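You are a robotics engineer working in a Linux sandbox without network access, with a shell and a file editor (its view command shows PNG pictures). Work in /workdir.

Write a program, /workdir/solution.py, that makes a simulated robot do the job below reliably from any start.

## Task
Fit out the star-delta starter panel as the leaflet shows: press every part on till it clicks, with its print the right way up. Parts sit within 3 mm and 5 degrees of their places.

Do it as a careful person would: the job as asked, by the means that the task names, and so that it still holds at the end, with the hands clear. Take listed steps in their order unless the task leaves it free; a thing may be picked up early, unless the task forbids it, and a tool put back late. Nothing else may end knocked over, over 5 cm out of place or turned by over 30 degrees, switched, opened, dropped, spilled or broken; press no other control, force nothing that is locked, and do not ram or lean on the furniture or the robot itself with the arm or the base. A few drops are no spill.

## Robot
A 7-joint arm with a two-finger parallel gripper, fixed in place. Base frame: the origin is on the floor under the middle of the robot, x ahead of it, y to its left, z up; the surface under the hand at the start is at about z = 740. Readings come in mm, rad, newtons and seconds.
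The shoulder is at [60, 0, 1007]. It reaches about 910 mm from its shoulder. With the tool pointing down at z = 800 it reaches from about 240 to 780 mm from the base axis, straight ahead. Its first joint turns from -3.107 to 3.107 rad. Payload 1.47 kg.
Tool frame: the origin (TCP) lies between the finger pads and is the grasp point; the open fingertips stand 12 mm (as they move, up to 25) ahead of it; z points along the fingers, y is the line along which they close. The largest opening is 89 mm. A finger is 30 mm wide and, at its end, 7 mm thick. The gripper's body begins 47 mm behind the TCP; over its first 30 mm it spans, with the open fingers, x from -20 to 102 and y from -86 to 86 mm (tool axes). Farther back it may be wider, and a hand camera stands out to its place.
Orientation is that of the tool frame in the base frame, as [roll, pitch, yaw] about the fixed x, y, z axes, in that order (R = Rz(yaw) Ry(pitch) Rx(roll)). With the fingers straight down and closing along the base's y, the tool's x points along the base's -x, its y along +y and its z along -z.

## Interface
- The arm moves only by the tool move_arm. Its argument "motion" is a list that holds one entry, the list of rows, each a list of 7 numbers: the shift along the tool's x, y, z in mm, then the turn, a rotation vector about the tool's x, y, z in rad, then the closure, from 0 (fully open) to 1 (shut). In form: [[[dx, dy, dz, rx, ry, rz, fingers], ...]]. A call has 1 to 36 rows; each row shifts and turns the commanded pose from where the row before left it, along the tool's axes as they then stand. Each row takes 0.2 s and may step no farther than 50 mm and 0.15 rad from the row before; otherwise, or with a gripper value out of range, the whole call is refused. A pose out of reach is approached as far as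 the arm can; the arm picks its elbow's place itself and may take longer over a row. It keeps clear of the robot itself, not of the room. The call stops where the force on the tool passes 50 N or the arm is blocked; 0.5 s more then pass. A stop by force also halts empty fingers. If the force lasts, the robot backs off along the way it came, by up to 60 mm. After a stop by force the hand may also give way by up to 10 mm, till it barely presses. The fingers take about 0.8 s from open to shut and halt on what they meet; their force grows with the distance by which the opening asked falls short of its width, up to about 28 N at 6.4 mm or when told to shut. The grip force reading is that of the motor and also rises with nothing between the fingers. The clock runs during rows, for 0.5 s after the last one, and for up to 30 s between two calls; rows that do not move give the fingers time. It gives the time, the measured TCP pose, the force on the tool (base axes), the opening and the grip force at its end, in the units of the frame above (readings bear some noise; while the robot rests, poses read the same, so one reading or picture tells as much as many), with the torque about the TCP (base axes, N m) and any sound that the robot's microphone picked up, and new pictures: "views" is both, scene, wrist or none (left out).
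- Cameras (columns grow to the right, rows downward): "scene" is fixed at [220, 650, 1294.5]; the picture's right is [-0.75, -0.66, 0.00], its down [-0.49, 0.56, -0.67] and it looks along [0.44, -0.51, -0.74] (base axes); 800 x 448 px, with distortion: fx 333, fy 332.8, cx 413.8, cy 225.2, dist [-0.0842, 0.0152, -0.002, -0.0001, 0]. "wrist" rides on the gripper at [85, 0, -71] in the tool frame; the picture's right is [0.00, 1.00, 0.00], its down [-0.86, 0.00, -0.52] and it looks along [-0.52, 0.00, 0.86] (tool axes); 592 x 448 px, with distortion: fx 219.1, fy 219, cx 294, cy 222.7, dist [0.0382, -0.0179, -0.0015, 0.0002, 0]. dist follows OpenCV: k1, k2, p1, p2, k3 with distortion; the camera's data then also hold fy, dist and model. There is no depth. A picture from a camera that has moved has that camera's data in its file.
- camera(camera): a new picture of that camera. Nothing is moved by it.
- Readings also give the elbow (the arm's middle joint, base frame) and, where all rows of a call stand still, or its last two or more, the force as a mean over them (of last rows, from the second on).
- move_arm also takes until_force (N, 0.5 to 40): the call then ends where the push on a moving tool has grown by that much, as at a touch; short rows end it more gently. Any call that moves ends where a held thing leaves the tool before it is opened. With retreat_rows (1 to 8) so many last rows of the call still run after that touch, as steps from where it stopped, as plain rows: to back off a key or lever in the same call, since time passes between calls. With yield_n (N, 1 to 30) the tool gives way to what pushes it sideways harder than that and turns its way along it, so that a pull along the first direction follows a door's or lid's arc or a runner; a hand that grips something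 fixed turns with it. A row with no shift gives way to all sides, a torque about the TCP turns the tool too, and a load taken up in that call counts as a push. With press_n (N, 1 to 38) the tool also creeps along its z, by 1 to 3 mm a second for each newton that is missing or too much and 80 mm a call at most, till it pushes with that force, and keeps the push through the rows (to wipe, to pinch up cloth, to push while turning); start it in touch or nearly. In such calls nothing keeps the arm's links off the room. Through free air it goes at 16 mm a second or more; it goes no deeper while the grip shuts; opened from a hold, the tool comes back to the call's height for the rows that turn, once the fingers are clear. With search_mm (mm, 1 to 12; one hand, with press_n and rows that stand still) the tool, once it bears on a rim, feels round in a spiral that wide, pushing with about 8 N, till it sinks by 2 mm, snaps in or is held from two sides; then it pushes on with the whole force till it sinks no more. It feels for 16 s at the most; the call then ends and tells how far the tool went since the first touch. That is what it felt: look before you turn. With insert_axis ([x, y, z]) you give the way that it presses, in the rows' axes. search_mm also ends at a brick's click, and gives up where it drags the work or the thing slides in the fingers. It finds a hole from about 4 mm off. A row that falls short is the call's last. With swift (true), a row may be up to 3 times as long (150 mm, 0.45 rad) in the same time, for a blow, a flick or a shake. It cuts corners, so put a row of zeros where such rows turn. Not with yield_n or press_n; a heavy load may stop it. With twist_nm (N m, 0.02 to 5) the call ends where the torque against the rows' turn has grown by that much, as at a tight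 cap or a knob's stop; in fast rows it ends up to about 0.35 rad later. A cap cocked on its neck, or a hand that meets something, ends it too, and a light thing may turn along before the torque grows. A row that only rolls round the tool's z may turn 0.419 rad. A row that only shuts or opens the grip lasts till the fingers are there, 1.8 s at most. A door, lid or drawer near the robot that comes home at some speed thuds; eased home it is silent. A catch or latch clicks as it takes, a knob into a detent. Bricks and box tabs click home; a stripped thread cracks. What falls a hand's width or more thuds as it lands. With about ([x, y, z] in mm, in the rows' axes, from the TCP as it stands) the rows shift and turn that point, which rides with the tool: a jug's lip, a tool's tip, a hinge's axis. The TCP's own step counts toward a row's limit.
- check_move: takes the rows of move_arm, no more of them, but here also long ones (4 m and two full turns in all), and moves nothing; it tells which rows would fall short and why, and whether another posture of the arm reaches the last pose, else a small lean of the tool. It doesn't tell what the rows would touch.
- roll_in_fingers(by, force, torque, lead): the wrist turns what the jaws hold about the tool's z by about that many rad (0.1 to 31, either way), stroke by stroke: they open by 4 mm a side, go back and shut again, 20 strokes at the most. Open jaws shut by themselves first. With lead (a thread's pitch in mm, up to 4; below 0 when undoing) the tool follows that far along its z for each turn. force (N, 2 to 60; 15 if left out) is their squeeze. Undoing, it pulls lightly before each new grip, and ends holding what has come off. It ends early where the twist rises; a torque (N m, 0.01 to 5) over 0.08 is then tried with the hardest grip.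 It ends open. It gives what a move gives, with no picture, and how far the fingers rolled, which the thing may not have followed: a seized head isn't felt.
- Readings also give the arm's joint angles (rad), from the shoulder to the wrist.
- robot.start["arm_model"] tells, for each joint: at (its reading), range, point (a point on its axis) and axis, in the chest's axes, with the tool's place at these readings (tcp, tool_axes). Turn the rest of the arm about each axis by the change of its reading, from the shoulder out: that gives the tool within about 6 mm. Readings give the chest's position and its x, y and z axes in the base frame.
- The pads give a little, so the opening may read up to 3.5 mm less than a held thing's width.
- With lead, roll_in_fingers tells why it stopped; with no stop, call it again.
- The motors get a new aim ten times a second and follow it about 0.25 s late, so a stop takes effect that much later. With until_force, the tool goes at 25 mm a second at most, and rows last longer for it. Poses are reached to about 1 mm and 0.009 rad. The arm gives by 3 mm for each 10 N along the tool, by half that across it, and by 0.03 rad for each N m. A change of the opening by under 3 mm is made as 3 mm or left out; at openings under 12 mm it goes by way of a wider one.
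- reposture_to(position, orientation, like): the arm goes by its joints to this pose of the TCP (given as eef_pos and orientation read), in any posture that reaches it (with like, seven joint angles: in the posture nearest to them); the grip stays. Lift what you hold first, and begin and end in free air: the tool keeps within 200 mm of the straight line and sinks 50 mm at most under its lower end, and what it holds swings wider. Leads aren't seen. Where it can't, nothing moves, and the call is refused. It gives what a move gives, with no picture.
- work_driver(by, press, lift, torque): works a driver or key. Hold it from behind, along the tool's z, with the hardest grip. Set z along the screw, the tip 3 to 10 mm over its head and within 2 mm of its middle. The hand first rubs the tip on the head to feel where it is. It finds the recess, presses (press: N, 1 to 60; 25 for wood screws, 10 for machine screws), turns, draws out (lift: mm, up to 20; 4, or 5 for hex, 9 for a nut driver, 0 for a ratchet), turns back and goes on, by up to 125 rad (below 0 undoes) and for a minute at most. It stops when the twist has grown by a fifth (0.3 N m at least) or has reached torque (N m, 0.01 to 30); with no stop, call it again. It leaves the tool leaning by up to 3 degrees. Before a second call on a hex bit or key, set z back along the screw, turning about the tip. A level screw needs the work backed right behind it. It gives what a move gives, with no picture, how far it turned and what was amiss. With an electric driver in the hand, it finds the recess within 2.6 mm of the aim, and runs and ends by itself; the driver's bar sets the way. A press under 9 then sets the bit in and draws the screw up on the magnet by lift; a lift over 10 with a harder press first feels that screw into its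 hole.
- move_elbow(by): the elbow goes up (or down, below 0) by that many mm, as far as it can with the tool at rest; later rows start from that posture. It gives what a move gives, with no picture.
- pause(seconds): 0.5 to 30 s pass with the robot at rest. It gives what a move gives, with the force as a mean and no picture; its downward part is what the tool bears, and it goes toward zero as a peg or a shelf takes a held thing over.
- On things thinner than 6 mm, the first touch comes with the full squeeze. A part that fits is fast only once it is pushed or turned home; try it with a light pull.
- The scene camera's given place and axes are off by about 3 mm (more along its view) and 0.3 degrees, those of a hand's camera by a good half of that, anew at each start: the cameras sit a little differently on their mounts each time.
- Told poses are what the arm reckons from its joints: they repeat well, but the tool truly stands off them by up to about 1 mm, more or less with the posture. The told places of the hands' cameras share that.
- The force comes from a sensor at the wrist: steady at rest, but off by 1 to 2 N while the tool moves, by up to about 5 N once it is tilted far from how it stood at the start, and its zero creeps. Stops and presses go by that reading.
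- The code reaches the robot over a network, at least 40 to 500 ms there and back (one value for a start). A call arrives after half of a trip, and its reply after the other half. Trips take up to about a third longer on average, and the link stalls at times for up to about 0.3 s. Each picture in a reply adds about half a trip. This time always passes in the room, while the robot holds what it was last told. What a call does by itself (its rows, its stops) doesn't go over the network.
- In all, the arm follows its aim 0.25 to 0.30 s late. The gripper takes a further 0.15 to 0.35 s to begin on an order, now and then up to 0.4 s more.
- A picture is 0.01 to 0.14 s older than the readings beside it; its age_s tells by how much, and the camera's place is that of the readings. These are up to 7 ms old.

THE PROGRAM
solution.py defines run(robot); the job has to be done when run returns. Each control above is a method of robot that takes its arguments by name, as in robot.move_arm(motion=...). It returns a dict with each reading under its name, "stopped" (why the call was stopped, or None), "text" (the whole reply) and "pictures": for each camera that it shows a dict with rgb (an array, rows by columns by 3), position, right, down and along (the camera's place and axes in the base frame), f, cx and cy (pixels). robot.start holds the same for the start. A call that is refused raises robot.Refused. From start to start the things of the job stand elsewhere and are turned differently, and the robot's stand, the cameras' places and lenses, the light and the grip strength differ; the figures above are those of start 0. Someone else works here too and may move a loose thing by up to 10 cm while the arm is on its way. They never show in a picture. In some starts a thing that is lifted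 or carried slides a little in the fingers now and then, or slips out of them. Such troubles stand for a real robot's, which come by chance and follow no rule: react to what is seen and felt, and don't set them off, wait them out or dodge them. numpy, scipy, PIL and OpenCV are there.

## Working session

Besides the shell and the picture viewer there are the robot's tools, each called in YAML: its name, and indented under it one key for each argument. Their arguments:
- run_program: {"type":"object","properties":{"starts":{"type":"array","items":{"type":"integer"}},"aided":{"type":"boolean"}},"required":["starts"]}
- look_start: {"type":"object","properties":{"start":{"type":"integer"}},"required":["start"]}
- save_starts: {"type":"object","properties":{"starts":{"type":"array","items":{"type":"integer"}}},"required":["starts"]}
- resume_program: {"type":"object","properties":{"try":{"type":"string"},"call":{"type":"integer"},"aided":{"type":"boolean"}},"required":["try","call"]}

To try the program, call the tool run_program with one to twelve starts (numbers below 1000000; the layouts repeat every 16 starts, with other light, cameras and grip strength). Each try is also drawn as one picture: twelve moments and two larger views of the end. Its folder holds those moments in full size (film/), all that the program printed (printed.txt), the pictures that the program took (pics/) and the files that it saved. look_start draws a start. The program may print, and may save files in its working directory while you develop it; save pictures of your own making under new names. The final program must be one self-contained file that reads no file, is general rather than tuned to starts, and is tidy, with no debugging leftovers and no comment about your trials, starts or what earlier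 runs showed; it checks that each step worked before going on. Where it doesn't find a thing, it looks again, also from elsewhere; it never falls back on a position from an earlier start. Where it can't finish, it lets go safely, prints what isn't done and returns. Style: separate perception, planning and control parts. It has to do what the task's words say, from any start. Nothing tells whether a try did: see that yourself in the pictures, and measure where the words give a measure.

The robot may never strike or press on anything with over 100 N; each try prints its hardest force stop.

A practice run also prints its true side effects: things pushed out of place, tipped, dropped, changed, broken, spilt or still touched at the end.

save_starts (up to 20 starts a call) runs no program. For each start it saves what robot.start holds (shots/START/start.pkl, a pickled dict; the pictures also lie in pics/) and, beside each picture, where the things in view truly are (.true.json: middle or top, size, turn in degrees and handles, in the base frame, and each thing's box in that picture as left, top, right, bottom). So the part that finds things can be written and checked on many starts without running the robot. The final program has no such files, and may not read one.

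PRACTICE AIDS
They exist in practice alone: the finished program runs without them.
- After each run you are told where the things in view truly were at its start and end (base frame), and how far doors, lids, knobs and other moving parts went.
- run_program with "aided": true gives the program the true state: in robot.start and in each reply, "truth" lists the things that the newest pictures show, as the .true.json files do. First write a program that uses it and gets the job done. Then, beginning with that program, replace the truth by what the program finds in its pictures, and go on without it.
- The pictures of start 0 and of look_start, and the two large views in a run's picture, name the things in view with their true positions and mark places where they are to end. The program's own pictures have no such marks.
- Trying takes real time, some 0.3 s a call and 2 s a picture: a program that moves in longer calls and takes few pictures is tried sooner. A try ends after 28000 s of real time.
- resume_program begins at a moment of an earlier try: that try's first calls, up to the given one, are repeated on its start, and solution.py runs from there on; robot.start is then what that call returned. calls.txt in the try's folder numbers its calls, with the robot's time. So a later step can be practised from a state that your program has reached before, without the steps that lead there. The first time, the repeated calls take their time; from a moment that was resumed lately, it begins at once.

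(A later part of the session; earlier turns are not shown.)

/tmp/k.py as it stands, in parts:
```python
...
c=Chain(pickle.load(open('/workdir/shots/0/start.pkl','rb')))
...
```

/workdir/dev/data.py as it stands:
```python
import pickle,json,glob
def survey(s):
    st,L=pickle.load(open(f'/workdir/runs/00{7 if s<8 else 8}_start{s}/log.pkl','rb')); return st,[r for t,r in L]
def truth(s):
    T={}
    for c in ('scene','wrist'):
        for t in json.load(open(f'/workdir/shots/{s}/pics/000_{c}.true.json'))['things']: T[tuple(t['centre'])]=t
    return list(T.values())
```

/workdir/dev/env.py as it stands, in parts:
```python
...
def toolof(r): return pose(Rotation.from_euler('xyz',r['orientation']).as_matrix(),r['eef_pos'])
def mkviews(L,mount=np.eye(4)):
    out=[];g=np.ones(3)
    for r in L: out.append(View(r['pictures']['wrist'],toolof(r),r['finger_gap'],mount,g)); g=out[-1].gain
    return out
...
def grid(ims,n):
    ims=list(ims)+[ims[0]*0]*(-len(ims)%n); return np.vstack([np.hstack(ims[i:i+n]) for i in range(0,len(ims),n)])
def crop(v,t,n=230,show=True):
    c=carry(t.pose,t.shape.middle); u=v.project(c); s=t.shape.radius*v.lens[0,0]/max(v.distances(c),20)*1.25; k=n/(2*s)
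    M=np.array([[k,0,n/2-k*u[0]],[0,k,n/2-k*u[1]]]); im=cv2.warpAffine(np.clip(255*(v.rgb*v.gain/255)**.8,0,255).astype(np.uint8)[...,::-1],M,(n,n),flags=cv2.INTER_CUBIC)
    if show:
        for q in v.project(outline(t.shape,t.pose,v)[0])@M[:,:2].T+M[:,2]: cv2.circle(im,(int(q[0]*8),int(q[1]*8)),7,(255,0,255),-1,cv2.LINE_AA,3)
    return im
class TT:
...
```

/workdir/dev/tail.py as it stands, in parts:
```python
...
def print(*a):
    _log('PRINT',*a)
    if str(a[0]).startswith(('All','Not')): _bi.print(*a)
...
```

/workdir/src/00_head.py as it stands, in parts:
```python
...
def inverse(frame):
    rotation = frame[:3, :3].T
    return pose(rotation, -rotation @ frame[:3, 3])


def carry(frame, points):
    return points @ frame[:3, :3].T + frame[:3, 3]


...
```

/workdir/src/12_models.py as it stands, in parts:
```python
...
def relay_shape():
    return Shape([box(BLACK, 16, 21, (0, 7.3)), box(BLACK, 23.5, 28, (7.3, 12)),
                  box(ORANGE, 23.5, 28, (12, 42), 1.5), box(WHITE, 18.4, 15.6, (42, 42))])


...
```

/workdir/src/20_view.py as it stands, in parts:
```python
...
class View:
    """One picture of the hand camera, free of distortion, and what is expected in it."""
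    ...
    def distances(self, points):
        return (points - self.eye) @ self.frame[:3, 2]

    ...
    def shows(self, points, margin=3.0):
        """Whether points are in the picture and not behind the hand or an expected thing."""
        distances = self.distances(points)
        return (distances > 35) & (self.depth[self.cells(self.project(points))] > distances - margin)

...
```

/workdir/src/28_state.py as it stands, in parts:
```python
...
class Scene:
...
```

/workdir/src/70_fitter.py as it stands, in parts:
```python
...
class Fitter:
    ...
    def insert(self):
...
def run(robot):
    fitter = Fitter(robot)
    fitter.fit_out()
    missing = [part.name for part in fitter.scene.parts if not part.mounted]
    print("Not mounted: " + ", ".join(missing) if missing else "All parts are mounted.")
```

```bash
cd /workdir && grep -v '^#[0-9]* [0-9]*s     ' runs/009_start0/log.txt | cut -c1-150 | head -230
```

```text
#34 78s STOCK mount [ 1.34  0.6   3.49 -0.09  0.13 -0.03] panel [415.67  49.65 740.02   0.02  -0.03 -90.05] lost ['auxiliary block']
#34 78s TAKE yellow terminal block up[0. 0. 1.] w 58.0 axis 1 tilt 50 at [ 437. -163.  748.]
#35 90s REVIEW yellow terminal block d[-0.3  0.1  0. ] 0.3deg
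#39 98s SETDOWN yellow terminal block
#40 104s INHAND [ 0.67  0.17 -0.04  0.01 -0.   -0.02] share 0.84
#45 112s TAKE yellow terminal block MOUNT w 40.0 axis 1 tilt 0 at [ 424. -331.  767.]
#46 119s REVIEW yellow terminal block d[-0.2 -0.6  0. ] 0.0deg
#50 127s INSERT yellow terminal block
#53 136s INHAND [ 1.37  0.11  0.06 -0.   -0.    0.  ] share 0.73
#53 136s HOST [-0.14 -0.34 -0.17  0.07  0.01  0.04]
#55 140s INHAND [ 0.47  0.15  0.08  0.01 -0.02 -0.  ] share 0.95
#55 140s HOST [-0.09 -0.35 -0.26  0.1   0.05  0.04]
#59 147s PRESSED True off [0.48 0.31 0.76]
#61 150s TAKE green terminal block up[0. 0. 1.] w 58.0 axis 1 tilt 50 at [ 284. -400.  748.]
#62 154s REVIEW green terminal block d[-0.3  0.2 -0. ] 0.5deg
#66 162s SETDOWN green terminal block
#67 167s INHAND [ 0.99  0.29  0.09 -0.    0.    0.  ] share 0.57
#72 174s TAKE green terminal block MOUNT w 40.0 axis 1 tilt 0 at [ 283. -392.  767.]
#73 176s REVIEW green terminal block d[ 1.5 -3.7 -0. ] 0.7deg
#77 184s INSERT green terminal block
#80 192s INHAND [-0.71 -0.18  0.06 -0.01 -0.02  0.01] share 0.97
#80 192s HOST [ 0.14 -0.27 -0.11  0.07 -0.06 -0.04]
#82 196s INHAND [-0.16  0.02  0.08 -0.   -0.01 -0.  ] share 0.81
#82 196s HOST [ 0.   -0.03 -0.16  0.08 -0.03 -0.04]
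#87 206s PRESSED True off [-0.3   0.19  0.75]
#89 209s TAKE red terminal block up[0. 0. 1.] w 58.0 axis 1 tilt 40 at [384. 289. 748.]
#92 214s REVIEW red terminal block d[-0.7  0.6 -0. ] 0.2deg
#96 222s SETDOWN red terminal block
#97 228s INHAND [ 1.47  0.14 -0.9   0.    0.81  0.02] share 0.84
#102 235s TAKE red terminal block MOUNT w 40.0 axis 1 tilt 0 at [360. 353. 767.]
#103 238s REVIEW red terminal block d[ 0.  -0.7 -0. ] 0.1deg
#107 246s INSERT red terminal block
#110 252s INHAND [ 0.6   0.16  0.34  0.01  0.66 -0.01] share 1.00
#110 252s HOST [ 0.22 -0.05 -0.03  0.09  0.05  0.02]
#112 256s INHAND [-0.14  0.14  0.02  0.01 -0.01 -0.  ] share 0.79
#112 256s HOST [-0.38 -0.25 -0.2   0.08  0.08  0.  ]
#116 264s PRESSED True off [0.36 0.09 0.59]
#118 267s TAKE blue terminal block up[-1. -0. -0.] w 58.0 axis 1 tilt 0 at [ 649. -213.  748.]
#119 273s REVIEW blue terminal block d[-0.8  0.4 -0. ] 0.0deg overload relay d[ 4.2  1.9 -0. ] 0.1deg
#123 281s SETDOWN blue terminal block
#126 290s INHAND [ 0.67  0.48 -1.    0.01 -0.8   0.03] share 0.96
#131 298s TAKE blue terminal block up[0. 0. 1.] w 58.0 axis 1 tilt 30 at [ 625. -230.  748.]
#132 300s REVIEW blue terminal block d[-1.  -0.8 -0. ] 0.5deg
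#136 308s SETDOWN blue terminal block
#139 317s INHAND [-1.07  0.13 -0.05  0.01 -0.02 -0.01] share 0.98
#144 324s TAKE blue terminal block MOUNT w 40.0 axis 1 tilt 0 at [ 685. -169.  767.]
#147 334s REVIEW blue terminal block d[-0.4  0.3 -0. ] 0.5deg
#151 342s INSERT blue terminal block
#154 352s INHAND [-0.96 -0.19  0.04 -0.01 -0.    0.01] share 0.96
#154 352s HOST [ 0.01 -0.11 -0.53  0.07 -0.02  0.  ]
#156 356s INHAND [-0.25 -0.11  0.09 -0.   -0.01  0.  ] share 0.77
#156 356s HOST [-0.2   0.1  -0.35  0.04 -0.01 -0.02]
#160 363s PRESSED True off [-0.56 -0.08  0.96]
#162 367s TAKE left end stop up[0. 0. 1.] w 36.0 axis 1 tilt 40 at [343. 490. 746.]
#165 375s REVIEW left end stop d[-1.3  0.1 -0. ] 0.1deg
#169 382s SETDOWN left end stop
#172 392s INHAND [ 0.22 -0.    0.   -0.   -0.01  0.  ] share 1.00
#177 400s TAKE left end stop MOUNT w 36.0 axis 1 tilt 0 at [340. 494. 761.]
#178 403s REVIEW left end stop d[-0.2 -1.2 -0. ] 0.0deg
#182 410s INSERT left end stop
#185 417s INHAND [ 0.4   0.04  0.03 -0.   -0.01  0.  ] share 0.96
#185 417s HOST [-0.31 -0.5  -0.28  0.09  0.08  0.  ]
#187 422s INHAND [ 0.21 -0.04  0.02  0.   -0.    0.  ] share 0.65
#187 422s HOST [-0.09 -0.46 -0.19  0.03  0.06  0.03]
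#190 427s PRESSED True off [0.75 0.48 1.11]
#192 430s TAKE right end stop up[-1. -0. -0.] w 36.5 axis 2 tilt 30 at [ 269. -172.  746.]
#195 436s REVIEW right end stop d[ 0.2 -0.6 -0. ] 1.5deg
#199 444s SETDOWN right end stop
#202 454s INHAND [-1.54  0.13 -0.05 -0.    0.    0.  ] share 0.98
#207 462s TAKE right end stop up[0. 0. 1.] w 36.0 axis 1 tilt 40 at [ 283. -292.  746.]
#208 466s REVIEW right end stop d[-0.6 -1.4 -0. ] 1.0deg
#212 474s SETDOWN right end stop
#213 479s INHAND [-0.38 -0.    0.   -0.    0.01  0.01] share 0.94
#218 486s TAKE right end stop MOUNT w 36.0 axis 1 tilt 0 at [ 283. -292.  761.]
#221 496s REVIEW right end stop d[ 0.8 -1.5 -0. ] 0.0deg
#225 503s INSERT right end stop
#227 513s INHAND [-0.55 -0.07 -0.04  0.    0.01 -0.01] share 0.98
#227 513s HOST [ 0.1   0.02 -0.31  0.02 -0.   -0.03]
#229 517s INHAND [ 0.07 -0.01 -0.18  0.   -2.27 -0.  ] share 0.67
#229 517s HOST [ 0.12 -0.09 -0.24  0.05 -0.01 -0.03]
#235 528s PRESSED True off [-0.12  0.23  0.83]
#237 531s TAKE three-pole breaker up[0. 0. 1.] w 80.0 axis 1 tilt 40 at [504. 314. 767.]
#238 538s REVIEW three-pole breaker d[-0.1  0.2 -0. ] 0.2deg
#242 546s SETDOWN three-pole breaker
#244 555s INHAND [ 0.09 -0.06  0.02 -0.01 -0.01  0.03] share 0.73
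#249 563s TAKE three-pole breaker MOUNT w 45.0 axis 1 tilt 0 at [481. 313. 778.]
#250 569s REVIEW three-pole breaker d[ 2.  -0.6 -0. ] 0.6deg
#250 569s INK three-pole breaker 0.9
#254 577s INSERT three-pole breaker
#255 581s INHAND [-0.7  -0.23  0.24 -0.02  0.01  0.05] share 0.92
#255 581s INK three-pole breaker 0.78
#255 581s HOST [-0.24 -0.52 -0.39  0.04 -0.03 -0.05]
#257 585s INHAND [-0.06 -0.05  0.21 -0.03  0.01  0.06] share 0.89
#257 585s INK three-pole breaker 0.81
#257 585s HOST [ 0.32 -0.34 -0.15  0.08 -0.07 -0.03]
#261 592s PRESSED True off [-0.97 -0.56  0.33]
#263 596s TAKE control breaker MOUNT w 45.0 axis 1 tilt 0 at [479. 406. 778.]
#264 602s REVIEW control breaker d[-0.5 -0.  -0. ] 0.6deg
#264 602s INK control breaker 0.83
#268 609s INSERT control breaker
#269 613s INHAND [ 0.04  0.31  0.1  -0.    0.   -0.02] share 0.91
#269 613s INK control breaker 0.75
#269 613s HOST [-0.43 -0.36 -0.35  0.05  0.06  0.03]
#271 617s INHAND [-0.21  0.23  0.11  0.   -0.05  0.  ] share 0.83
#271 617s INK control breaker 0.78
#271 617s HOST [-0.3  -0.82 -0.15  0.04  0.02  0.03]
#275 624s PRESSED True off [0.3  0.16 0.46]
#277 627s TAKE timer base MOUNT w 36.0 axis 1 tilt 0 at [571. 227. 754.]
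#278 629s REVIEW timer base d[-0.4 -1.  -0. ] 0.2deg
#278 629s INK timer base 0.78
#282 637s INSERT timer base
#283 640s INHAND [-0.98  0.22 -0.24  0.01  0.76 -0.01] share 0.75
#283 640s INK timer base 0.58
#283 640s HOST [-0.26 -0.46  0.17  0.04  0.06  0.01]
#285 644s INHAND [ 0.54  0.28  0.83  0.01 -1.2   0.  ] share 0.99
#285 644s INK timer base 0.67
#285 644s HOST [-0.3  -0.63 -0.17  0.02  0.05  0.03]
#289 651s PRESSED True off [ 0.74 -0.1   0.38]
#291 655s TAKE main contactor up[0. 0. 1.] w 75.0 axis 1 tilt 40 at [274. 253. 767.]
#292 662s REVIEW main contactor d[-0.1 -0.2 -0. ] 0.3deg
#296 670s SETDOWN main contactor
#297 675s INHAND [-6.52  0.02  3.91 -0.    8.31  0.01] share 0.56
#302 683s TAKE main contactor MOUNT w 42.0 axis 1 tilt 0 at [360. 313. 783.]
#303 686s REVIEW main contactor d[-0.6 -0.  -0. ] 0.2deg
#303 686s INK main contactor -0.05
#308 695s PRINT the fingers missed the main contactor
#308 695s TAKE main contactor MOUNT w 42.0 axis 1 tilt 0 at [360. 313. 783.]
#309 702s REVIEW main contactor GONE
#309 702s PRINT something has been moved
#314 717s FIND [('main contactor', ([286.0, 391.0, 783.0], [-0.0, 0.0, 1.0])), ('auxiliary block', ([232.0, 67.0, 756.0], [-0.0, 0.0, 1.0]))]
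#314 717s TAKE main contactor MOUNT w 42.0 axis 1 tilt 0 at [286. 391. 783.]
#315 720s REVIEW main contactor d[-0.2  0.1 -0. ] 0.9deg
#315 720s INK main contactor 0.1
#319 728s INSERT main contactor
#321 737s INHAND [ 1.6   0.55  0.9  -0.01 -0.4   0.06] share 1.00
#321 737s INK main contactor 0.1
#321 737s HOST [-0.21 -0.39 -0.21  0.03 -0.    0.05]
#323 741s INHAND [0.27 0.37 0.04 0.03 0.   0.06] share 0.98
#323 741s INK main contactor 0.09
#323 741s HOST [-0.15 -0.76 -0.2   0.03  0.01  0.04]
#328 750s PRESSED True off [ 0.44 -0.42 -0.17]
#330 754s TAKE delta contactor up[0. 0. 1.] w 75.0 axis 1 tilt 40 at [435. 589. 762.]
#333 762s REVIEW delta contactor d[-0.4 -0.1  0. ] 0.1deg
#337 770s SETDOWN delta contactor
#338 776s INHAND [ 0.9  -0.14 -0.19 -0.    0.02  0.02] share 0.82
#343 784s TAKE delta contactor MOUNT w 42.0 axis 1 tilt 0 at [380. 373. 780.]
#346 793s REVIEW delta contactor d[ 2.1  0.4 -0. ] 0.2deg
#346 793s INK delta contactor -0.28
#350 801s INSERT delta contactor
#351 804s INHAND [-0.96 -0.25  1.88  0.   -0.27  0.04] share 0.97
#351 804s INK delta contactor 0.19
#351 804s HOST [-0.34 -0.27  0.19  0.03 -0.02 -0.03]
#353 808s INHAND [-0.13 -0.11 -0.11  0.01 -0.02  0.01] share 0.69
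#353 808s INK delta contactor 0.18
#353 808s HOST [-0.19 -0.55  0.08  0.06 -0.01  0.04]
#358 818s PRESSED True off [-0.21  0.03 -1.51]
#360 822s TAKE star contactor MOUNT w 42.0 axis 1 tilt 0 at [ 404. -248.  780.]
#363 830s REVIEW star contactor d[ 0.5  0.1 -0. ] 0.1deg
#363 830s INK star contactor -0.37
#367 838s INSERT star contactor
#370 844s INHAND [-0.61  0.6   0.95 -0.01 -0.38  0.04] share 0.95
#370 844s INK star contactor 0.08
#370 844s HOST [ 0.09 -0.16 -0.1   0.06  0.01 -0.08]
#372 848s INHAND [ 0.46  0.09 -0.11  0.01  0.02  0.03] share 0.96
#372 848s INK star contactor 0.15
#372 848s HOST [ 0.14 -0.54 -0.04  0.07  0.03 -0.03]
#376 855s PRESSED True off [ 0.29 -0.06 -0.36]
#378 858s TAKE overload relay MOUNT w 40.0 axis 1 tilt 0 at [ 501. -252.  774.]
#381 863s REVIEW overload relay d[0.1 0.4 0. ] 0.2deg
#381 863s INK overload relay -0.52
#385 871s INSERT overload relay
#386 874s INHAND [0.16 0.49 0.68 0.02 0.55 0.02] share 0.82
#386 874s INK overload relay 0.57
#386 874s HOST [ 0.37 -0.11 -0.09  0.02  0.01 -0.01]
#388 878s INHAND [ 0.    0.3   0.13  0.01 -0.03 -0.01] share 0.90
#388 878s INK overload relay 0.57
#388 878s HOST [ 0.23 -0.51  0.12  0.04  0.02  0.  ]
#392 885s PRESSED True off [-0.39 -0.09 -0.42]
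#394 889s TAKE relay base MOUNT w 36.0 axis 1 tilt 0 at [ 566. -391.  754.]
#395 892s REVIEW relay base d[-0.   0.8 -0. ] 0.7deg
#395 892s INK relay base 0.83
#399 900s INSERT relay base
#400 904s INHAND [ 0.4   0.03  0.05 -0.    0.   -0.  ] share 0.91
#400 904s INK relay base 0.79
#400 904s HOST [ 0.24 -0.28 -0.13  0.01 -0.01 -0.06]
#402 908s INHAND [0.08 0.09 0.01 0.   0.   0.  ] share 0.48
#402 908s INK relay base 0.78
#402 908s HOST [ 0.19  0.1   0.12  0.01 -0.01 -0.01]
#406 916s PRESSED True off [-0.55  0.21  0.47]
#408 919s TAKE plug-in relay up[0. 0. 1.] w 28.0 axis 1 tilt 30 at [ 590. -142.  752.]
#410 929s REVIEW plug-in relay d[-0.1  2.   0. ] 0.7deg
#414 936s SETDOWN plug-in relay
#418 950s INHAND [ 0.6  -0.02 -1.26 -0.   -3.4  -0.  ] share 0.63
#423 957s TAKE plug-in relay MOUNT w 28.0 axis 1 tilt 0 at [ 604. -190.  761.]
#424 960s REVIEW plug-in relay d[-0.3 -0.4 -0. ] 0.3deg
#424 960s INK plug-in relay 1.0
#428 968s INSERT plug-in relay
#429 973s INHAND [-9.99  0.1   7.41  0.   19.97 -0.  ] share 0.59
#429 973s INK plug-in relay 1.0
#429 973s HOST [0.14 0.03 0.02 0.04 0.02 0.03]
#430 975s SETDOWN plug-in relay
#431 978s INHAND [ 1.19 -0.09 -0.45 -0.   -0.84  0.01] share 0.72
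#436 985s TAKE plug-in relay MOUNT w 28.0 axis 1 tilt 0 at [ 363. -211.  761.]
#437 987s REVIEW plug-in relay d[ 28.6 -29.9  -0. ] 0.6deg
#437 987s INK plug-in relay 1.0
#437 987s PRINT the plug-in relay lies otherwise than it seemed
#437 987s TAKE plug-in relay MOUNT w 28.0 axis 1 tilt 0 at [ 392. -241.  761.]
#438 988s REVIEW plug-in relay d[ 0.3  0.  -0. ] 0.5deg
#438 988s INK plug-in relay 1.0
#442 996s INSERT plug-in relay
#443 998s INHAND [-12.39  -0.02   8.68   0.     6.86  -0.  ] share 0.67
#443 998s INK plug-in relay 1.0
#443 998s HOST [-0.22 -0.05  0.23  0.06  0.02  0.06]
#444 1000s SETDOWN plug-in relay
#447 1005s INHAND [-0.14  0.08 -0.01  0.    0.    0.  ] share 0.54
#452 1012s TAKE plug-in relay MOUNT w 28.0 axis 1 tilt 0 at [ 363. -211.  761.]
#453 1014s REVIEW plug-in relay d[ 8.6 -8.9 -0. ] 8.0deg
#453 1014s INK plug-in relay 1.0
#453 1014s PRINT the plug-in relay lies otherwise than it seemed
#453 1014s TAKE plug-in relay MOUNT w 28.0 axis 1 tilt 0 at [ 372. -220.  761.]
#456 1018s REVIEW plug-in relay d[ 0.1  0.3 -0. ] 3.8deg
#456 1018s INK plug-in relay 1.0
#460 1025s INSERT plug-in relay
#461 1028s INHAND [ 0.53  0.02 -0.25  0.   -0.97 -0.01] share 0.49
#461 1028s INK plug-in relay 1.0
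#461 1028s HOST [ 0.32  0.   -0.02  0.05  0.03  0.09]
#463 1032s INHAND [-3.59  0.01 -2.62  0.   -2.16 -0.  ] share 0.58
#463 1032s INK plug-in relay 1.0
#463 1032s HOST [-0.45 -0.08  0.1   0.02  0.01  0.07]
#466 1036s PRESSED False off [ 0.15  1.05 10.2 ]
```

```bash
cd /workdir && cat > dev/presslog.py <<'E'
import pickle,sys
def load(d):
    L=[];f=open(d+'/replies.pkl','rb')
    while True:
        try: L.append(pickle.load(f))
        except EOFError: return L
if __name__=='__main__':
  for d in sys.argv[1:]:
    L=load(d)
    for i,(n,k,r) in enumerate(L):
        if isinstance(r,dict) and ('press_n' in k or k.get('until_force')==4):
            print(r['n'],'%.1f'%(r['time_s']-L[i-1][2]['time_s']),{a:b for a,b in k.items() if a!='motion'},r['eef_pos'],r['ft_force'],r['moment'],'SNAP' if 'snap' in r['text'] else '',(r['stopped'] or '')[:30])
E
python dev/presslog.py runs/009_start0 runs/009_start5 | cut -c1-170; python - <<'E'
import sys; sys.path.insert(0,'/workdir/dev')
from presslog import load
L=load('/workdir/runs/009_start0')
for n,k,r in L:
    if isinstance(r,dict) and r.get('n') in (234,235): print(r['text'])
E
```

```text
57 2.1 {'until_force': 4} [477.3, -5.3, 807.7] [0.1, 0.0, 0.2] [0.0, 0.02, 0.0]  stopped in row 7: the force on
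58 1.9 {'press_n': 14} [478.0, -5.0, 807.6] [-5.0, -0.9, 13.1] [-0.07, 0.26, 0.06]  
59 1.9 {'press_n': 26} [477.7, -5.0, 806.6] [-10.9, 0.2, 24.2] [0.0, 0.34, 0.01] SNAP 
84 2.1 {'until_force': 4} [477.8, -33.9, 807.9] [-0.1, -0.1, 0.2] [0.01, 0.02, 0.0]  stopped in row 7: the force on
85 1.9 {'press_n': 14} [478.1, -34.0, 807.7] [-5.9, 0.3, 13.5] [0.1, 0.31, 0.09]  
86 2.0 {'press_n': 26} [478.3, -34.0, 807.5] [-9.6, -0.7, 24.4] [0.14, 0.56, 0.16]  
87 1.9 {'press_n': 38} [477.8, -33.7, 806.7] [-16.2, 0.7, 37.0] [0.15, 0.7, 0.08] SNAP 
114 2.1 {'until_force': 4} [477.8, -54.8, 807.6] [-0.2, -0.2, 0.7] [-0.06, 0.02, -0.01]  stopped in row 7: the force on
115 1.9 {'press_n': 14} [478.1, -54.9, 807.3] [-4.4, -0.8, 13.2] [-0.01, 0.24, 0.04]  
116 2.0 {'press_n': 26} [477.6, -54.5, 806.7] [-11.2, 0.3, 25.1] [-0.06, 0.24, 0.04] SNAP 
158 2.1 {'until_force': 4} [477.6, -73.1, 807.9] [0.1, 0.7, 0.2] [-0.05, 0.04, -0.01]  stopped in row 7: the force on
159 1.9 {'press_n': 14} [478.1, -73.4, 807.7] [-5.3, 2.5, 13.2] [0.14, 0.29, 0.02]  
160 1.9 {'press_n': 26} [477.8, -72.9, 806.7] [-11.7, 4.7, 25.5] [0.16, 0.27, -0.03] SNAP 
189 2.1 {'until_force': 4} [477.3, 20.6, 794.4] [0.1, 0.1, 0.7] [-0.07, 0.0, 0.0]  stopped in row 7: the force on
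190 1.9 {'press_n': 14} [477.6, 20.0, 793.3] [-5.1, -1.4, 14.1] [-0.1, 0.16, 0.0] SNAP 
231 1.8 {'until_force': 4} [477.7, -92.4, 796.5] [0.1, 0.3, 0.1] [-0.07, 0.01, 0.0]  stopped in row 6: the force on
232 1.9 {'press_n': 14} [478.2, -92.4, 796.5] [-3.8, 0.7, 13.0] [-0.01, 0.43, -0.01]  
233 1.9 {'press_n': 26} [478.6, -92.6, 796.4] [-8.2, 1.7, 25.9] [0.09, 0.85, 0.01]  
234 1.9 {'press_n': 38} [479.0, -92.6, 796.0] [-12.9, 3.2, 38.4] [0.19, 1.29, -0.01]  
235 2.0 {'press_n': 38} [477.7, -92.4, 792.7] [-4.8, 2.8, 2.4] [-0.15, -0.58, -0.06] SNAP stopped in row 6: the force on
259 2.1 {'until_force': 4} [477.2, 163.5, 820.5] [0.2, 0.9, -2.2] [-0.01, -0.02, 0.01]  stopped in row 7: the force on
260 1.9 {'press_n': 14} [477.8, 163.7, 820.3] [-4.7, -0.1, 11.1] [-0.1, 0.24, -0.04]  
261 1.9 {'press_n': 26} [477.0, 163.9, 819.0] [-11.9, -2.2, 22.5] [-0.05, 0.28, 0.04] SNAP 
273 2.1 {'until_force': 4} [477.6, 110.4, 820.2] [-0.2, 0.2, 1.1] [-0.09, -0.01, 0.01]  stopped in row 7: the force on
274 1.9 {'press_n': 14} [478.0, 110.5, 820.0] [-5.2, -1.5, 13.3] [-0.14, 0.33, 0.05]  
275 1.9 {'press_n': 26} [477.5, 110.4, 818.9] [-12.1, -3.8, 23.7] [-0.18, 0.27, 0.06] SNAP 
287 2.3 {'until_force': 4} [477.7, 61.4, 794.2] [-0.2, 0.3, 0.8] [-0.06, 0.02, 0.0]  stopped in row 8: the force on
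288 1.9 {'press_n': 14} [477.9, 61.3, 794.0] [-4.9, -0.7, 12.1] [-0.04, 0.2, -0.03]  
289 1.9 {'press_n': 26} [477.4, 60.7, 793.1] [-12.5, -2.8, 26.3] [-0.08, 0.37, 0.01] SNAP 
325 2.0 {'until_force': 4} [354.0, 168.9, 827.7] [-0.4, 0.3, -1.8] [-0.05, 0.0, -0.01]  stopped in row 7: the force on
326 2.0 {'press_n': 14} [354.5, 169.4, 827.5] [-5.2, -2.0, 9.5] [-0.14, 0.2, 0.06]  
327 1.9 {'press_n': 26} [354.2, 169.9, 827.3] [-8.2, -3.5, 20.8] [-0.24, 0.6, -0.03]  
328 1.9 {'press_n': 38} [353.4, 168.6, 826.2] [-15.9, -10.1, 33.3] [0.01, 0.47, -0.02] SNAP 
355 2.3 {'until_force': 4} [353.5, 102.5, 828.2] [0.1, 0.3, -2.2] [-0.07, 0.02, -0.01]  stopped in row 8: the force on
356 1.9 {'press_n': 14} [354.1, 102.8, 827.8] [-3.8, -0.6, 9.2] [-0.16, 0.21, 0.04]  
357 2.0 {'press_n': 26} [355.0, 103.0, 827.4] [-8.3, -2.9, 24.0] [-0.25, 0.6, 0.07]  
358 1.9 {'press_n': 38} [353.4, 102.5, 826.0] [-16.4, -4.8, 36.4] [-0.31, 0.26, 0.12] SNAP 
374 2.1 {'until_force': 4} [354.2, 39.8, 827.7] [0.1, 0.4, -3.0] [-0.03, 0.03, -0.01]  stopped in row 7: the force on
375 2.0 {'press_n': 14} [354.7, 39.7, 827.3] [-5.5, -0.7, 10.3] [0.02, 0.3, 0.05]  
376 1.9 {'press_n': 26} [353.6, 39.5, 826.1] [-11.6, -1.9, 22.7] [0.15, 0.22, 0.0] SNAP 
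390 2.1 {'until_force': 4} [354.0, -20.9, 818.8] [0.3, 0.4, 0.6] [-0.07, 0.02, 0.0]  stopped in row 7: the force on
391 1.9 {'press_n': 14} [354.5, -20.9, 818.6] [-4.5, 1.0, 12.7] [-0.08, 0.26, 0.08]  
392 1.9 {'press_n': 26} [353.7, -20.6, 817.4] [-10.4, 1.8, 24.2] [-0.21, 0.16, 0.1] SNAP 
404 2.1 {'until_force': 4} [353.9, -81.1, 794.0] [0.0, 0.7, 0.4] [-0.05, 0.05, -0.01]  stopped in row 7: the force on
405 1.9 {'press_n': 14} [354.1, -81.2, 793.8] [-4.4, 1.9, 11.8] [0.02, 0.22, -0.05]  
406 1.9 {'press_n': 26} [353.7, -80.6, 792.9] [-13.2, 5.7, 29.1] [-0.09, 0.12, -0.07] SNAP 
465 1.3 {'until_force': 4} [353.8, -82.9, 817.8] [0.0, 0.5, 0.3] [-0.05, -0.02, 0.0]  stopped in row 3: the force on
466 2.0 {'press_n': 14} [354.5, -83.4, 817.4] [-2.7, 1.6, 12.6] [0.2, 0.21, 0.05]  
471 1.7 {'until_force': 4} [353.3, -97.5, 817.2] [-0.1, 0.4, 0.5] [-0.09, 0.01, -0.01]  stopped in row 5: the force on
472 1.9 {'press_n': 14} [353.8, -97.6, 817.1] [-3.1, 0.9, 14.5] [-0.02, 0.14, 0.0]  
473 1.9 {'press_n': 26} [354.0, -97.5, 817.2] [-7.7, 0.1, 25.0] [-0.01, 0.22, 0.04]  
474 1.9 {'press_n': 38} [354.1, -93.0, 808.9] [-10.3, 5.2, 35.5] [0.31, 0.29, 0.07]  
475 1.9 {'press_n': 38} [354.0, -93.3, 805.0] [-11.4, 1.8, 36.7] [0.33, 0.3, 0.09]  
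534 1.6 {'until_force': 4} [477.6, 63.3, 827.6] [-0.7, 1.3, 0.0] [-0.06, 0.01, -0.01]  stopped in row 4: the force on
535 1.9 {'press_n': 14} [477.5, 63.1, 825.1] [-5.5, 1.4, 12.6] [-0.06, 0.15, 0.0]  
536 1.9 {'press_n': 26} [477.8, 63.1, 819.6] [-10.4, 0.6, 24.2] [-0.08, 0.43, 0.01] SNAP 
574 1.9 {'until_force': 4} [353.5, 167.9, 861.0] [-0.2, 0.3, -0.3] [-0.09, -0.02, -0.02]  stopped in row 6: the force on
575 2.0 {'press_n': 14} [353.6, 168.1, 858.8] [-5.8, -2.8, 11.8] [-0.15, 0.1, 0.05]  
576 1.9 {'press_n': 26} [353.5, 167.5, 858.0] [-13.5, -7.7, 26.9] [-0.2, 0.26, 0.11] SNAP 
59 1.9 {'until_force': 4} [334.4, -411.9, 808.3] [-0.4, -0.1, 0.6] [0.04, 0.07, 0.01]  stopped in row 7: the force on
60 1.8 {'press_n': 14} [334.7, -412.1, 808.0] [-4.6, 4.1, 13.9] [0.26, 0.26, 0.04]  
61 1.9 {'press_n': 26} [334.1, -411.7, 806.9] [-8.6, 11.1, 26.4] [0.25, 0.39, 0.04] SNAP 
90 2.0 {'until_force': 4} [313.8, -432.8, 808.0] [-0.5, 0.0, -0.3] [0.01, 0.0, 0.01]  stopped in row 7: the force on
91 1.8 {'press_n': 14} [313.8, -433.1, 807.8] [-3.4, 3.5, 13.0] [0.32, 0.12, 0.01]  
92 1.8 {'press_n': 26} [313.2, -432.9, 806.0] [-7.3, 9.5, 25.0] [0.43, 0.09, 0.04] SNAP 
time_s: 525.9
eef_pos: [479.0, -92.6, 796.0]
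orientation: [-3.123, -0.042, 1.569]
ft_force: [-12.9, 3.2, 38.4]
mean force: [-12.4, 3.02, 36.98]
moment: [0.19, 1.29, -0.01]
finger_gap: 36.1
grasp_force: 28.4
joint angles: [-0.243, 0.187, 0.014, 2.363, 0.059, 0.623, -1.847]
elbow: [163.0, -24.9, 1284.9]
joints allow a turn about the tool's z of: [5.585, -1.222]
chest position: [-0.7, 0.2, 1007.0]
chest axes: [[1.0, 0.0, 0.0009], [0.0, 1.0, -0.0002], [-0.0009, 0.0002, 1.0]]
time_s: 527.9
eef_pos: [477.7, -92.4, 792.7]
orientation: [-3.138, -0.04, 1.569]
ft_force: [-4.8, 2.8, 2.4]
mean force: [-12.85, 3.04, 37.62]
moment: [-0.15, -0.58, -0.06]
finger_gap: 36.1
grasp_force: 27.6
joint angles: [-0.246, 0.18, 0.016, 2.386, 0.065, 0.59, -1.854]
elbow: [161.0, -25.0, 1286.1]
joints allow a turn about the tool's z of: [5.061, -1.222]
chest position: [-0.2, 0.3, 1007.1]
chest axes: [[1.0, 0.0, 0.0002], [0.0, 1.0, -0.0001], [-0.0002, 0.0001, 1.0]]
heard: snap
stops so far: 1, the hardest at 82 N
stopped in row 6: the force on the tool passed its limit at 82 N (the readings are from after the stop); the commanded pose is now the measured one
```

```bash
cd /workdir
cat > dev/run.py <<'E'
exec(open('/workdir/dev/env.py').read())
from PIL import Image
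import os
class Run:
    def __init__(s,name):
        s.d='/workdir/runs/'+name; s.L={}; f=open(s.d+'/replies.pkl','rb')
        while True:
            try: n,k,r=pickle.load(f)
            except Exception: break
            if isinstance(r,dict): s.L[r.get('n',0)]=(n,k,r)
        s.ev=pickle.load(open(s.d+'/events.pkl','rb'))
        st=[e for e in s.ev if e[1]=='stock'][0]; s.mount,s.panel=st[2],st[3]; s.poses=st[4]
        s.pics=sorted(f for f in os.listdir(s.d+'/pics') if f.endswith('wrist.png'))
        ns=[n for n in sorted(s.L) if n and 'wrist' in s.L[n][2].get('pictures',{})]
        s.pics=[p for p in s.pics if not p.startswith('000')]
        s.file=dict(zip(ns,s.pics)); s.gain=None
    def view(s,n):
        r=s.L[n][2]; p=dict(r['pictures']['wrist']); p['rgb']=np.array(Image.open(s.d+'/pics/'+s.file[n]).convert('RGB'))
        if s.gain is None:
            s.gain=np.ones(3); s.gain=s.view(sorted(s.file)[2]).gain
        return View(p,toolof(r),r['finger_gap'],s.mount,s.gain)
    def events(s,kind): return [(e[0],*e[2:]) for e in s.ev if e[1]==kind]
PARTS=Scene().parts
E
cat > dev/i1.py <<'E'
exec(open('/workdir/dev/run.py').read())
R=Run('009_start0'); print(len(R.file),len(R.pics),list(R.file.items())[-2:])
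ims=[]
for n,i,g0,g1 in R.events('inhand'):
    if n in (229,297,418,429,443,461):
        v=R.view(n); p=PARTS[i]
        for g in (g0,g1):
            im=crop(v,TT(p.shape,v.tool@inverse(g)),300); cv2.putText(im,str(n),(5,20),0,.6,(0,255,255)); ims.append(im)
cv2.imwrite('v/a.png',grid(ims,4))
E
python dev/i1.py
```

```text
176 176 [(604, '662_wrist.png'), (606, '664_wrist.png')]
```

View /workdir/v/a.png

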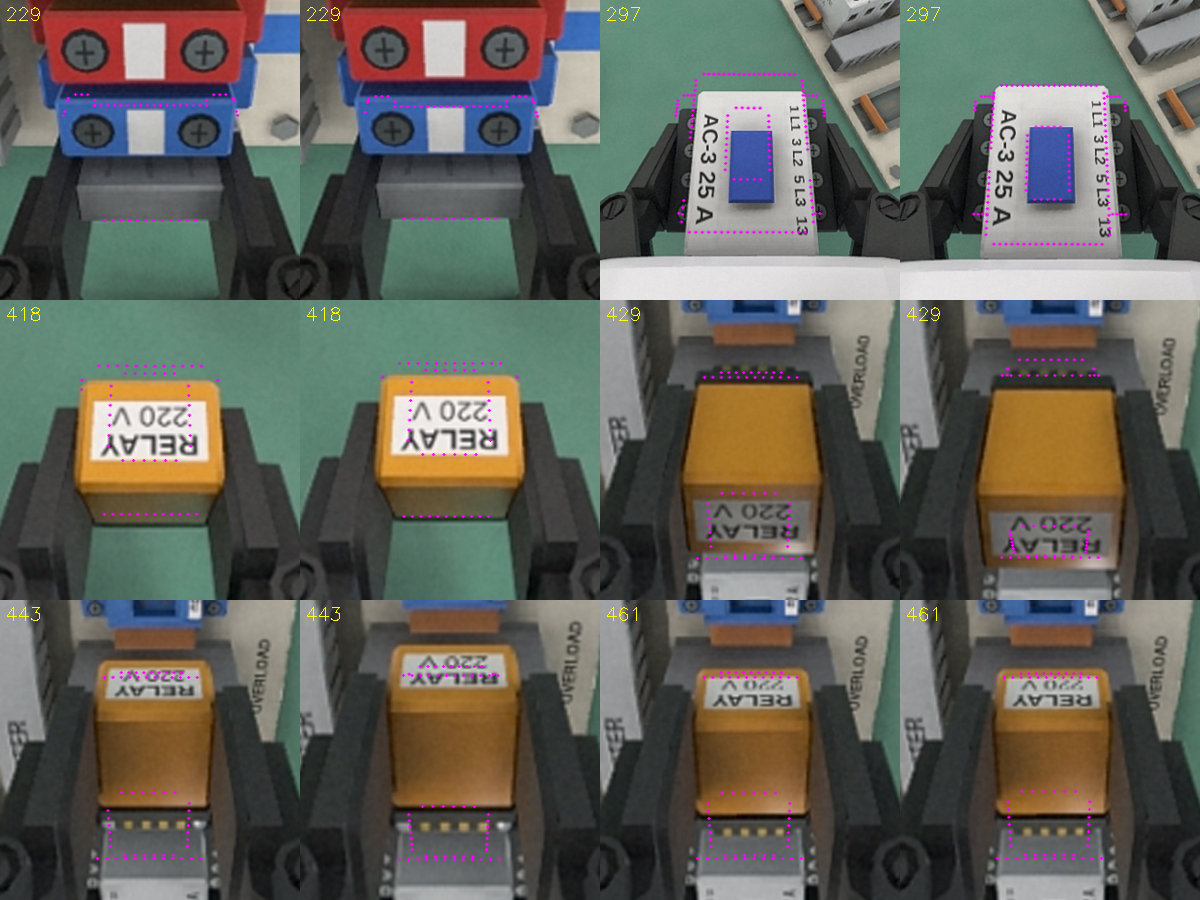

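```bash
cd /workdir && cat > dev/i2.py <<'E'
exec(open('/workdir/dev/run.py').read())
R=Run('009_start0'); S=Scene(); S.panel.pose=R.panel
rb=S.parts[13]; tb=S.parts[8]
ims=[]
for n in sorted(R.file):
    if 406<n<600:
        v=R.view(n); c=carry(rb.place,rb.shape.middle)
        if v.distances(c)<190 and v.shows(c[None]+[0,0,14])[0]:
            im=crop(v,TT(rb.shape,rb.place),200,False); cv2.putText(im,str(n),(5,20),0,.6,(0,255,255)); ims.append(im)
ims=ims[:12]
for n,k in ((395,13),(400,13),(402,13),(278,8),(283,8),(285,8)):
    v=R.view(n); e=[e for e in R.events('ink') if e[0]==n][0]
    im=crop(v,TT(S.parts[k].shape,e[2]),200,False); cv2.putText(im,str(n),(5,20),0,.6,(0,255,255)); ims.append(im)
cv2.imwrite('v/a.png',grid(ims,6))
E
python dev/i2.py; ls v | head -80
```

```text
a.png
a0.png
a8.png
all0.png
all1.png
all2.png
all3.png
b.png
p0.png
p1.png
p13.png
p2.png
p3.png
p4.png
```

View /workdir/v/a.png

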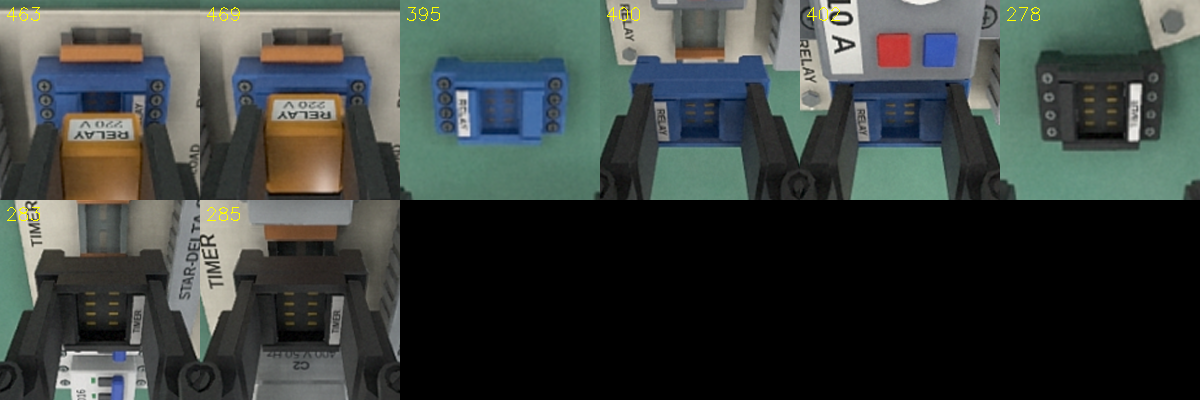

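```bash
cd /workdir && cat dev/dims.py | head -60; cat dev/d1.py | head -40; ls runs/002_start0/pics runs/003_start0/pics | head -60; ls runs/002_start0 runs/003_start0
```

```text
import sys; sys.path.insert(0,'/workdir/dev')
import pickle,numpy as np
np.set_printoptions(precision=2,suppress=True,linewidth=170)
for f in ('00_head','10_shapes','12_models','20_view'): exec(open(f'/workdir/src/{f}.py').read())
def mountof(d): return shift(*d[:3])@turn(np.array(d[3:6])/1000)
def rest(shape,R,x,y):
    T=pose(R); c=R@shape.middle; T[:3,3]=[x-c[0],y-c[1],740-(shape.corners@R.T)[:,2].min()]; return T
def overlay(shape,T,v,half,n=400,others=()):
    c=carry(T,shape.middle); u=v.project(c); s=half*v.lens[0,0]/((c-v.eye)@v.frame[:3,2])*1.15; k=n/(2*s)
    M=np.array([[k,0,n/2-k*u[0]],[0,k,n/2-k*u[1]]]); im=cv2.warpAffine(v.rgb[...,::-1],M,(n,n),flags=cv2.INTER_CUBIC)
    im=(255*(im/255.)**.7).astype(np.uint8)
    i,p,o=outline(shape,T,v,others)
    for q in v.project(p)@M[:,:2].T+M[:,2]: cv2.circle(im,(int(q[0]*8),int(q[1]*8)),8,(255,0,255),-1,cv2.LINE_AA,3)
    return im
def fit(items,delta,free_delta=False,free_dims=True,reaches=(6,4,3,2,2,1.5,1.5),prior=.3):
    """items: dict(boxes=,insts=[dict(T,views)]) ; all solved together"""
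    delta=np.array(delta,float)
    for it,reach in enumerate(reaches):
        rows=[];n=6
        for m in items:
            m['shape']=S=Shape(m['boxes'],**m.get('kw',{})); m['o']=n; nb=len(S.low); n+=6*nb
            for I in m['insts']: I['o']=n; n+=3
        H=np.zeros((n,n)); g=np.zeros(n); allr=[]
        for m in items:
            S=m['shape']; m['cnt']=np.zeros(6*len(S.low)); m['res']=[]
            for I in m['insts']:
                T=I['T']; c=carry(T,S.middle)
                for v in I['views']:
                    v.set_mount(mountof(delta)); idx,P,O=outline(S,T,v)
                    if not len(idx): continue
                    off,sc,cl=edge_offsets(v,P,O,reach); r=off*sc; w=cl/(1+(r/(.25*reach))**2)**2
                    J=np.zeros((len(idx),n)); J[:,I['o']:I['o']+2]=O[:,:2]; J[:,I['o']+2]=np.cross(P-c,O)[:,2]/30
                    Rv=v.frame[:3,:3]; J[:,:3]=-O@Rv; J[:,3:6]=-np.cross(P-v.eye,O)@Rv/1000
                    Ol=O@T[:3,:3]; b=S.edge_box[idx]
                    for k,N in enumerate((S.edge_first[idx],S.edge_second[idx])):
                        ax=np.abs(N).argmax(1); side=(N.sum(1)>0).astype(int); col=6*b+3*side+ax
                        val=Ol[np.arange(len(b)),ax]*(~S.flat[b] if k==0 else 1)
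                        J[np.arange(len(b)),m['o']+col]=val; np.add.at(m['cnt'],col,w*val**2)
                    J*=sc[:,None]; H+=J.T@(J*w[:,None]); g+=J.T@(w*r); m['res'].append(np.c_[r,cl])
        D=np.full(n,1e-3); D[:6]=1 if free_delta and it>1 else 1e9
        for m in items:
            S=m['shape']; nb=len(S.low); D[m['o']:m['o']+6*nb]=prior if (free_dims and it>=3) else 1e9
            for ties in m.get('ties',lambda S:[])(S):
                a=np.zeros(n)
                for (b,side,ax,co) in ties: a[m['o']+6*b+3*side+ax]=co
                H+=1e5*np.outer(a,a)
        x=np.linalg.solve(H+np.diag(D),g); delta+=x[:6]
        for m in items:
            S=m['shape']
            if free_dims and it>=3:
                d=x[m['o']:m['o']+6*len(S.low)].reshape(-1,2,3); d=np.clip(d,-1,1)
                nbx=[]
                for (lo,hi,p,bv),dd in zip(m['boxes'],d):
                    fl=lo==hi; lo=lo+dd[0]*~fl; hi=hi+dd[1]*~fl; nbx.append((lo,hi,p,bv))
                m['boxes']=nbx
            for I in m['insts']:
                d=x[I['o']:I['o']+3]; I['T']=shift(d[0],d[1],0)@turned_about(I['T'],carry(I['T'],S.middle),Z*d[2]/30)
    return delta
def autoties(S0,symx=True):
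    T=[];nb=len(S0.low); F=[(b,s,a,(S0.high if s else S0.low)[b,a]) for b in range(nb) for s in (0,1) for a in range(3)]
exec(open('/workdir/dev/dims.py').read())
L=pickle.load(open('/workdir/runs/004_start0/log.pkl','rb')); D0=np.load('/workdir/dev/delta0.npy')
G={};TR={}
for t,r in L: G.setdefault(t['centre'][0],[]).append(View(r['pictures']['wrist'],mountof(D0))); TR[t['centre'][0]]=t
TR[590]=dict(centre=[590,-141],yaw=-96+90+180+180,tilt=90); TR[274]=dict(TR[274],yaw=-77); TR[487]=dict(TR[487],yaw=127)
def inst(S,k,flip=1):
    t=TR[k]; R=turn(Z*np.radians(t['yaw']))[:3,:3]
    if t['tilt']==90: R=R@turn(-Y*np.pi/2)[:3,:3]@(np.diag([flip,flip,1]))
    return dict(T=rest(S,R,*t['centre'][:2]),views=G[k])
TR[590]['yaw']=-96+90
spec=[('term',terminal_shape(RED),[436,283,384,648]),('stop',end_stop_shape(),[343,268]),('c2',breaker_shape(18),[479]),('d16',breaker_shape(54),[504]),
 ('small',contactor_shape(45,GREY,[box(BLACK,14,10,(80,80))]),[404,435]),('main',contactor_shape(55,WHITE,[box(BLUE,24,14,(80,86))]),[274]),('ovl',overload_shape(),[501]),
 ('rbase',base_shape(BLUE,30),[565]),('tbase',base_shape(BLACK,40),[571]),('timer',timer_shape(),[487]),('relay',relay_shape(),[590])]
items=[dict(name=n,boxes=boxesof(S),ties=autoties(S),insts=[inst(S,k) for k in ks]) for n,S,ks in spec]
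L3=[r['pictures']['wrist'] for r in pickle.load(open('/workdir/runs/003_start0/log.pkl','rb'))]
pv=[View(p,mountof(D0)) for p in L3[3:]]+[v for k in (436,571,384,274,590,268) for v in G[k]]
S=panel_shape(); panel=dict(name='panel',boxes=boxesof(S),kw=dict(edge_step=3,face_step=50),ties=autoties(S,False),insts=[dict(T=shift(414.7,50,740)@turn(-Z*np.pi/2),views=pv)])
items.append(panel)
d=fit(items,D0,True,True,reaches=(6,4,3,3,3,2,2,2,1.5,1.5)); print(d)
for m in items: report(m)
ims=[overlay(m['shape'],I['T'],I['views'][j],m['shape'].radius*.9,310) for m in items[:-1] for I in m['insts'][-1:] for j in (1,5)]
ims+= [ims[0]*0]*(-len(ims)%6)
cv2.imwrite('/workdir/v/a.png',np.vstack([np.hstack(ims[i:i+6]) for i in range(0,len(ims),6)]))
pickle.dump((d,[(m['name'],m['boxes'],[I['T'] for I in m['insts']]) for m in items]),open('/workdir/dev/fit0.pkl','wb'))
runs/002_start0/pics:
000_scene.json
000_scene.png
000_wrist.json
000_wrist.png
001_wrist.json
001_wrist.png
002_wrist.json
002_wrist.png
004_wrist.json
004_wrist.png
005_wrist.json
005_wrist.png
006_wrist.json
006_wrist.png
008_wrist.json
008_wrist.png
009_wrist.json
009_wrist.png
010_wrist.json
010_wrist.png
012_wrist.json
012_wrist.png
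013_wrist.json
013_wrist.png

runs/003_start0/pics:
000_scene.json
000_scene.png
000_wrist.json
000_wrist.png
002_wrist.json
002_wrist.png
003_wrist.json
003_wrist.png
005_wrist.json
005_wrist.png
007_wrist.json
007_wrist.png
009_wrist.json
009_wrist.png
010_wrist.json
010_wrist.png
011_wrist.json
011_wrist.png
013_wrist.json
013_wrist.png
014_wrist.json
014_wrist.png
015_wrist.json
015_wrist.png
runs/002_start0:
calls.txt
film
film.png
log.pkl
pics
printed.txt
solution.py

runs/003_start0:
calls.txt
film
film.png
log.pkl
pics
printed.txt
solution.py
```

```bash
cd /workdir && cat > dev/i3.py <<'E'
exec(open('/workdir/dev/run.py').read())
L=pickle.load(open('/workdir/runs/004_start0/log.pkl','rb'))
R=Run('009_start0')
V=mkviews([r for t,r in L if t['centre'][0]==590],R.mount)
sh=relay_shape(); T=R.poses[14]
ims=[crop(v,TT(sh,T),260,True) for v in V]
for n in (410,424,429,418):
    v=R.view(n); ps=[e for e in R.events('review') if e[0]==n]; ih=[e for e in R.events('inhand') if e[0]==n]
    T=ps[0][2][14] if ps else v.tool@inverse(ih[0][2])
    ims.append(crop(v,TT(sh,T),260,False))
cv2.imwrite('v/a.png',grid(ims,5))
ims=[cv2.imread(f'runs/003_start0/pics/{k}_wrist.png') for k in ('002','003')]
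cv2.imwrite('v/b.png',np.hstack(ims))
E
python dev/i3.py
```

```text
(no output)
```

View /workdir/v/a.png

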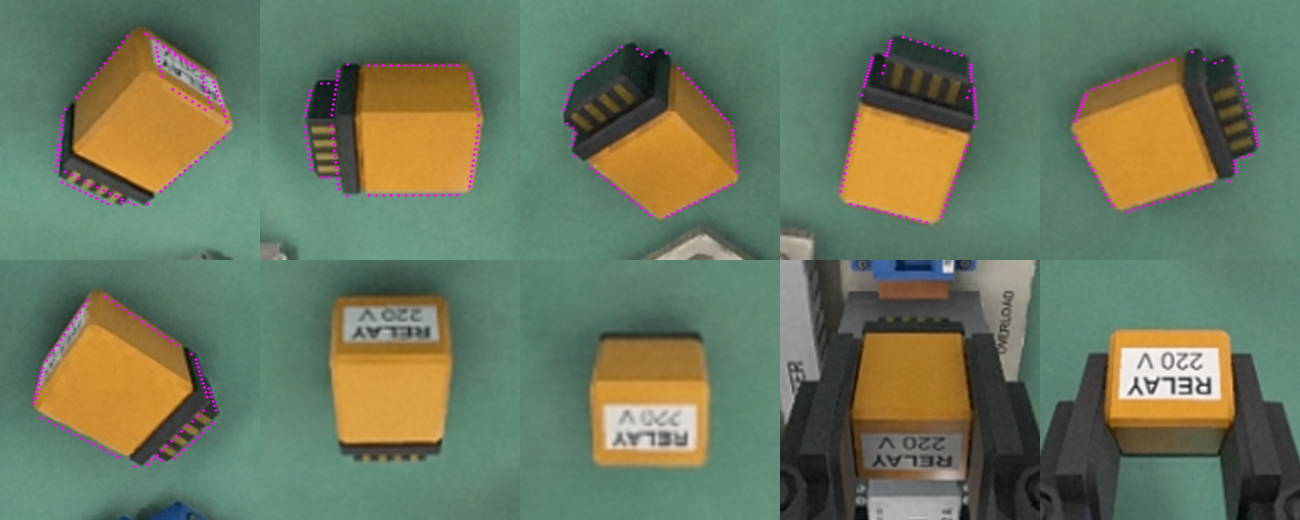

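View /workdir/v/b.png

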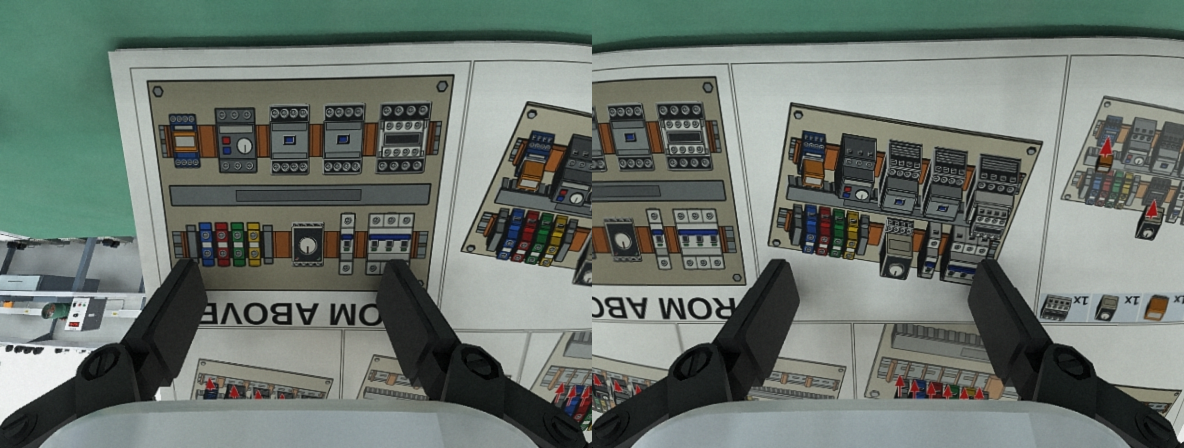

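```bash
cd /workdir && python - <<'E'
import cv2,numpy as np,glob
a=cv2.imread('runs/003_start0/pics/002_wrist.png'); b=cv2.imread('runs/003_start0/pics/003_wrist.png')
z=lambda im,x,y,w,h,k:cv2.resize(im[y:y+h,x:x+w][::-1,::-1],None,fx=k,fy=k,interpolation=cv2.INTER_CUBIC)
cv2.imwrite('v/b.png',np.hstack([z(a,140,90,200,200,3.3),z(b,165,105,200,200,3.3)]))
E
```

```text
(no output)
```

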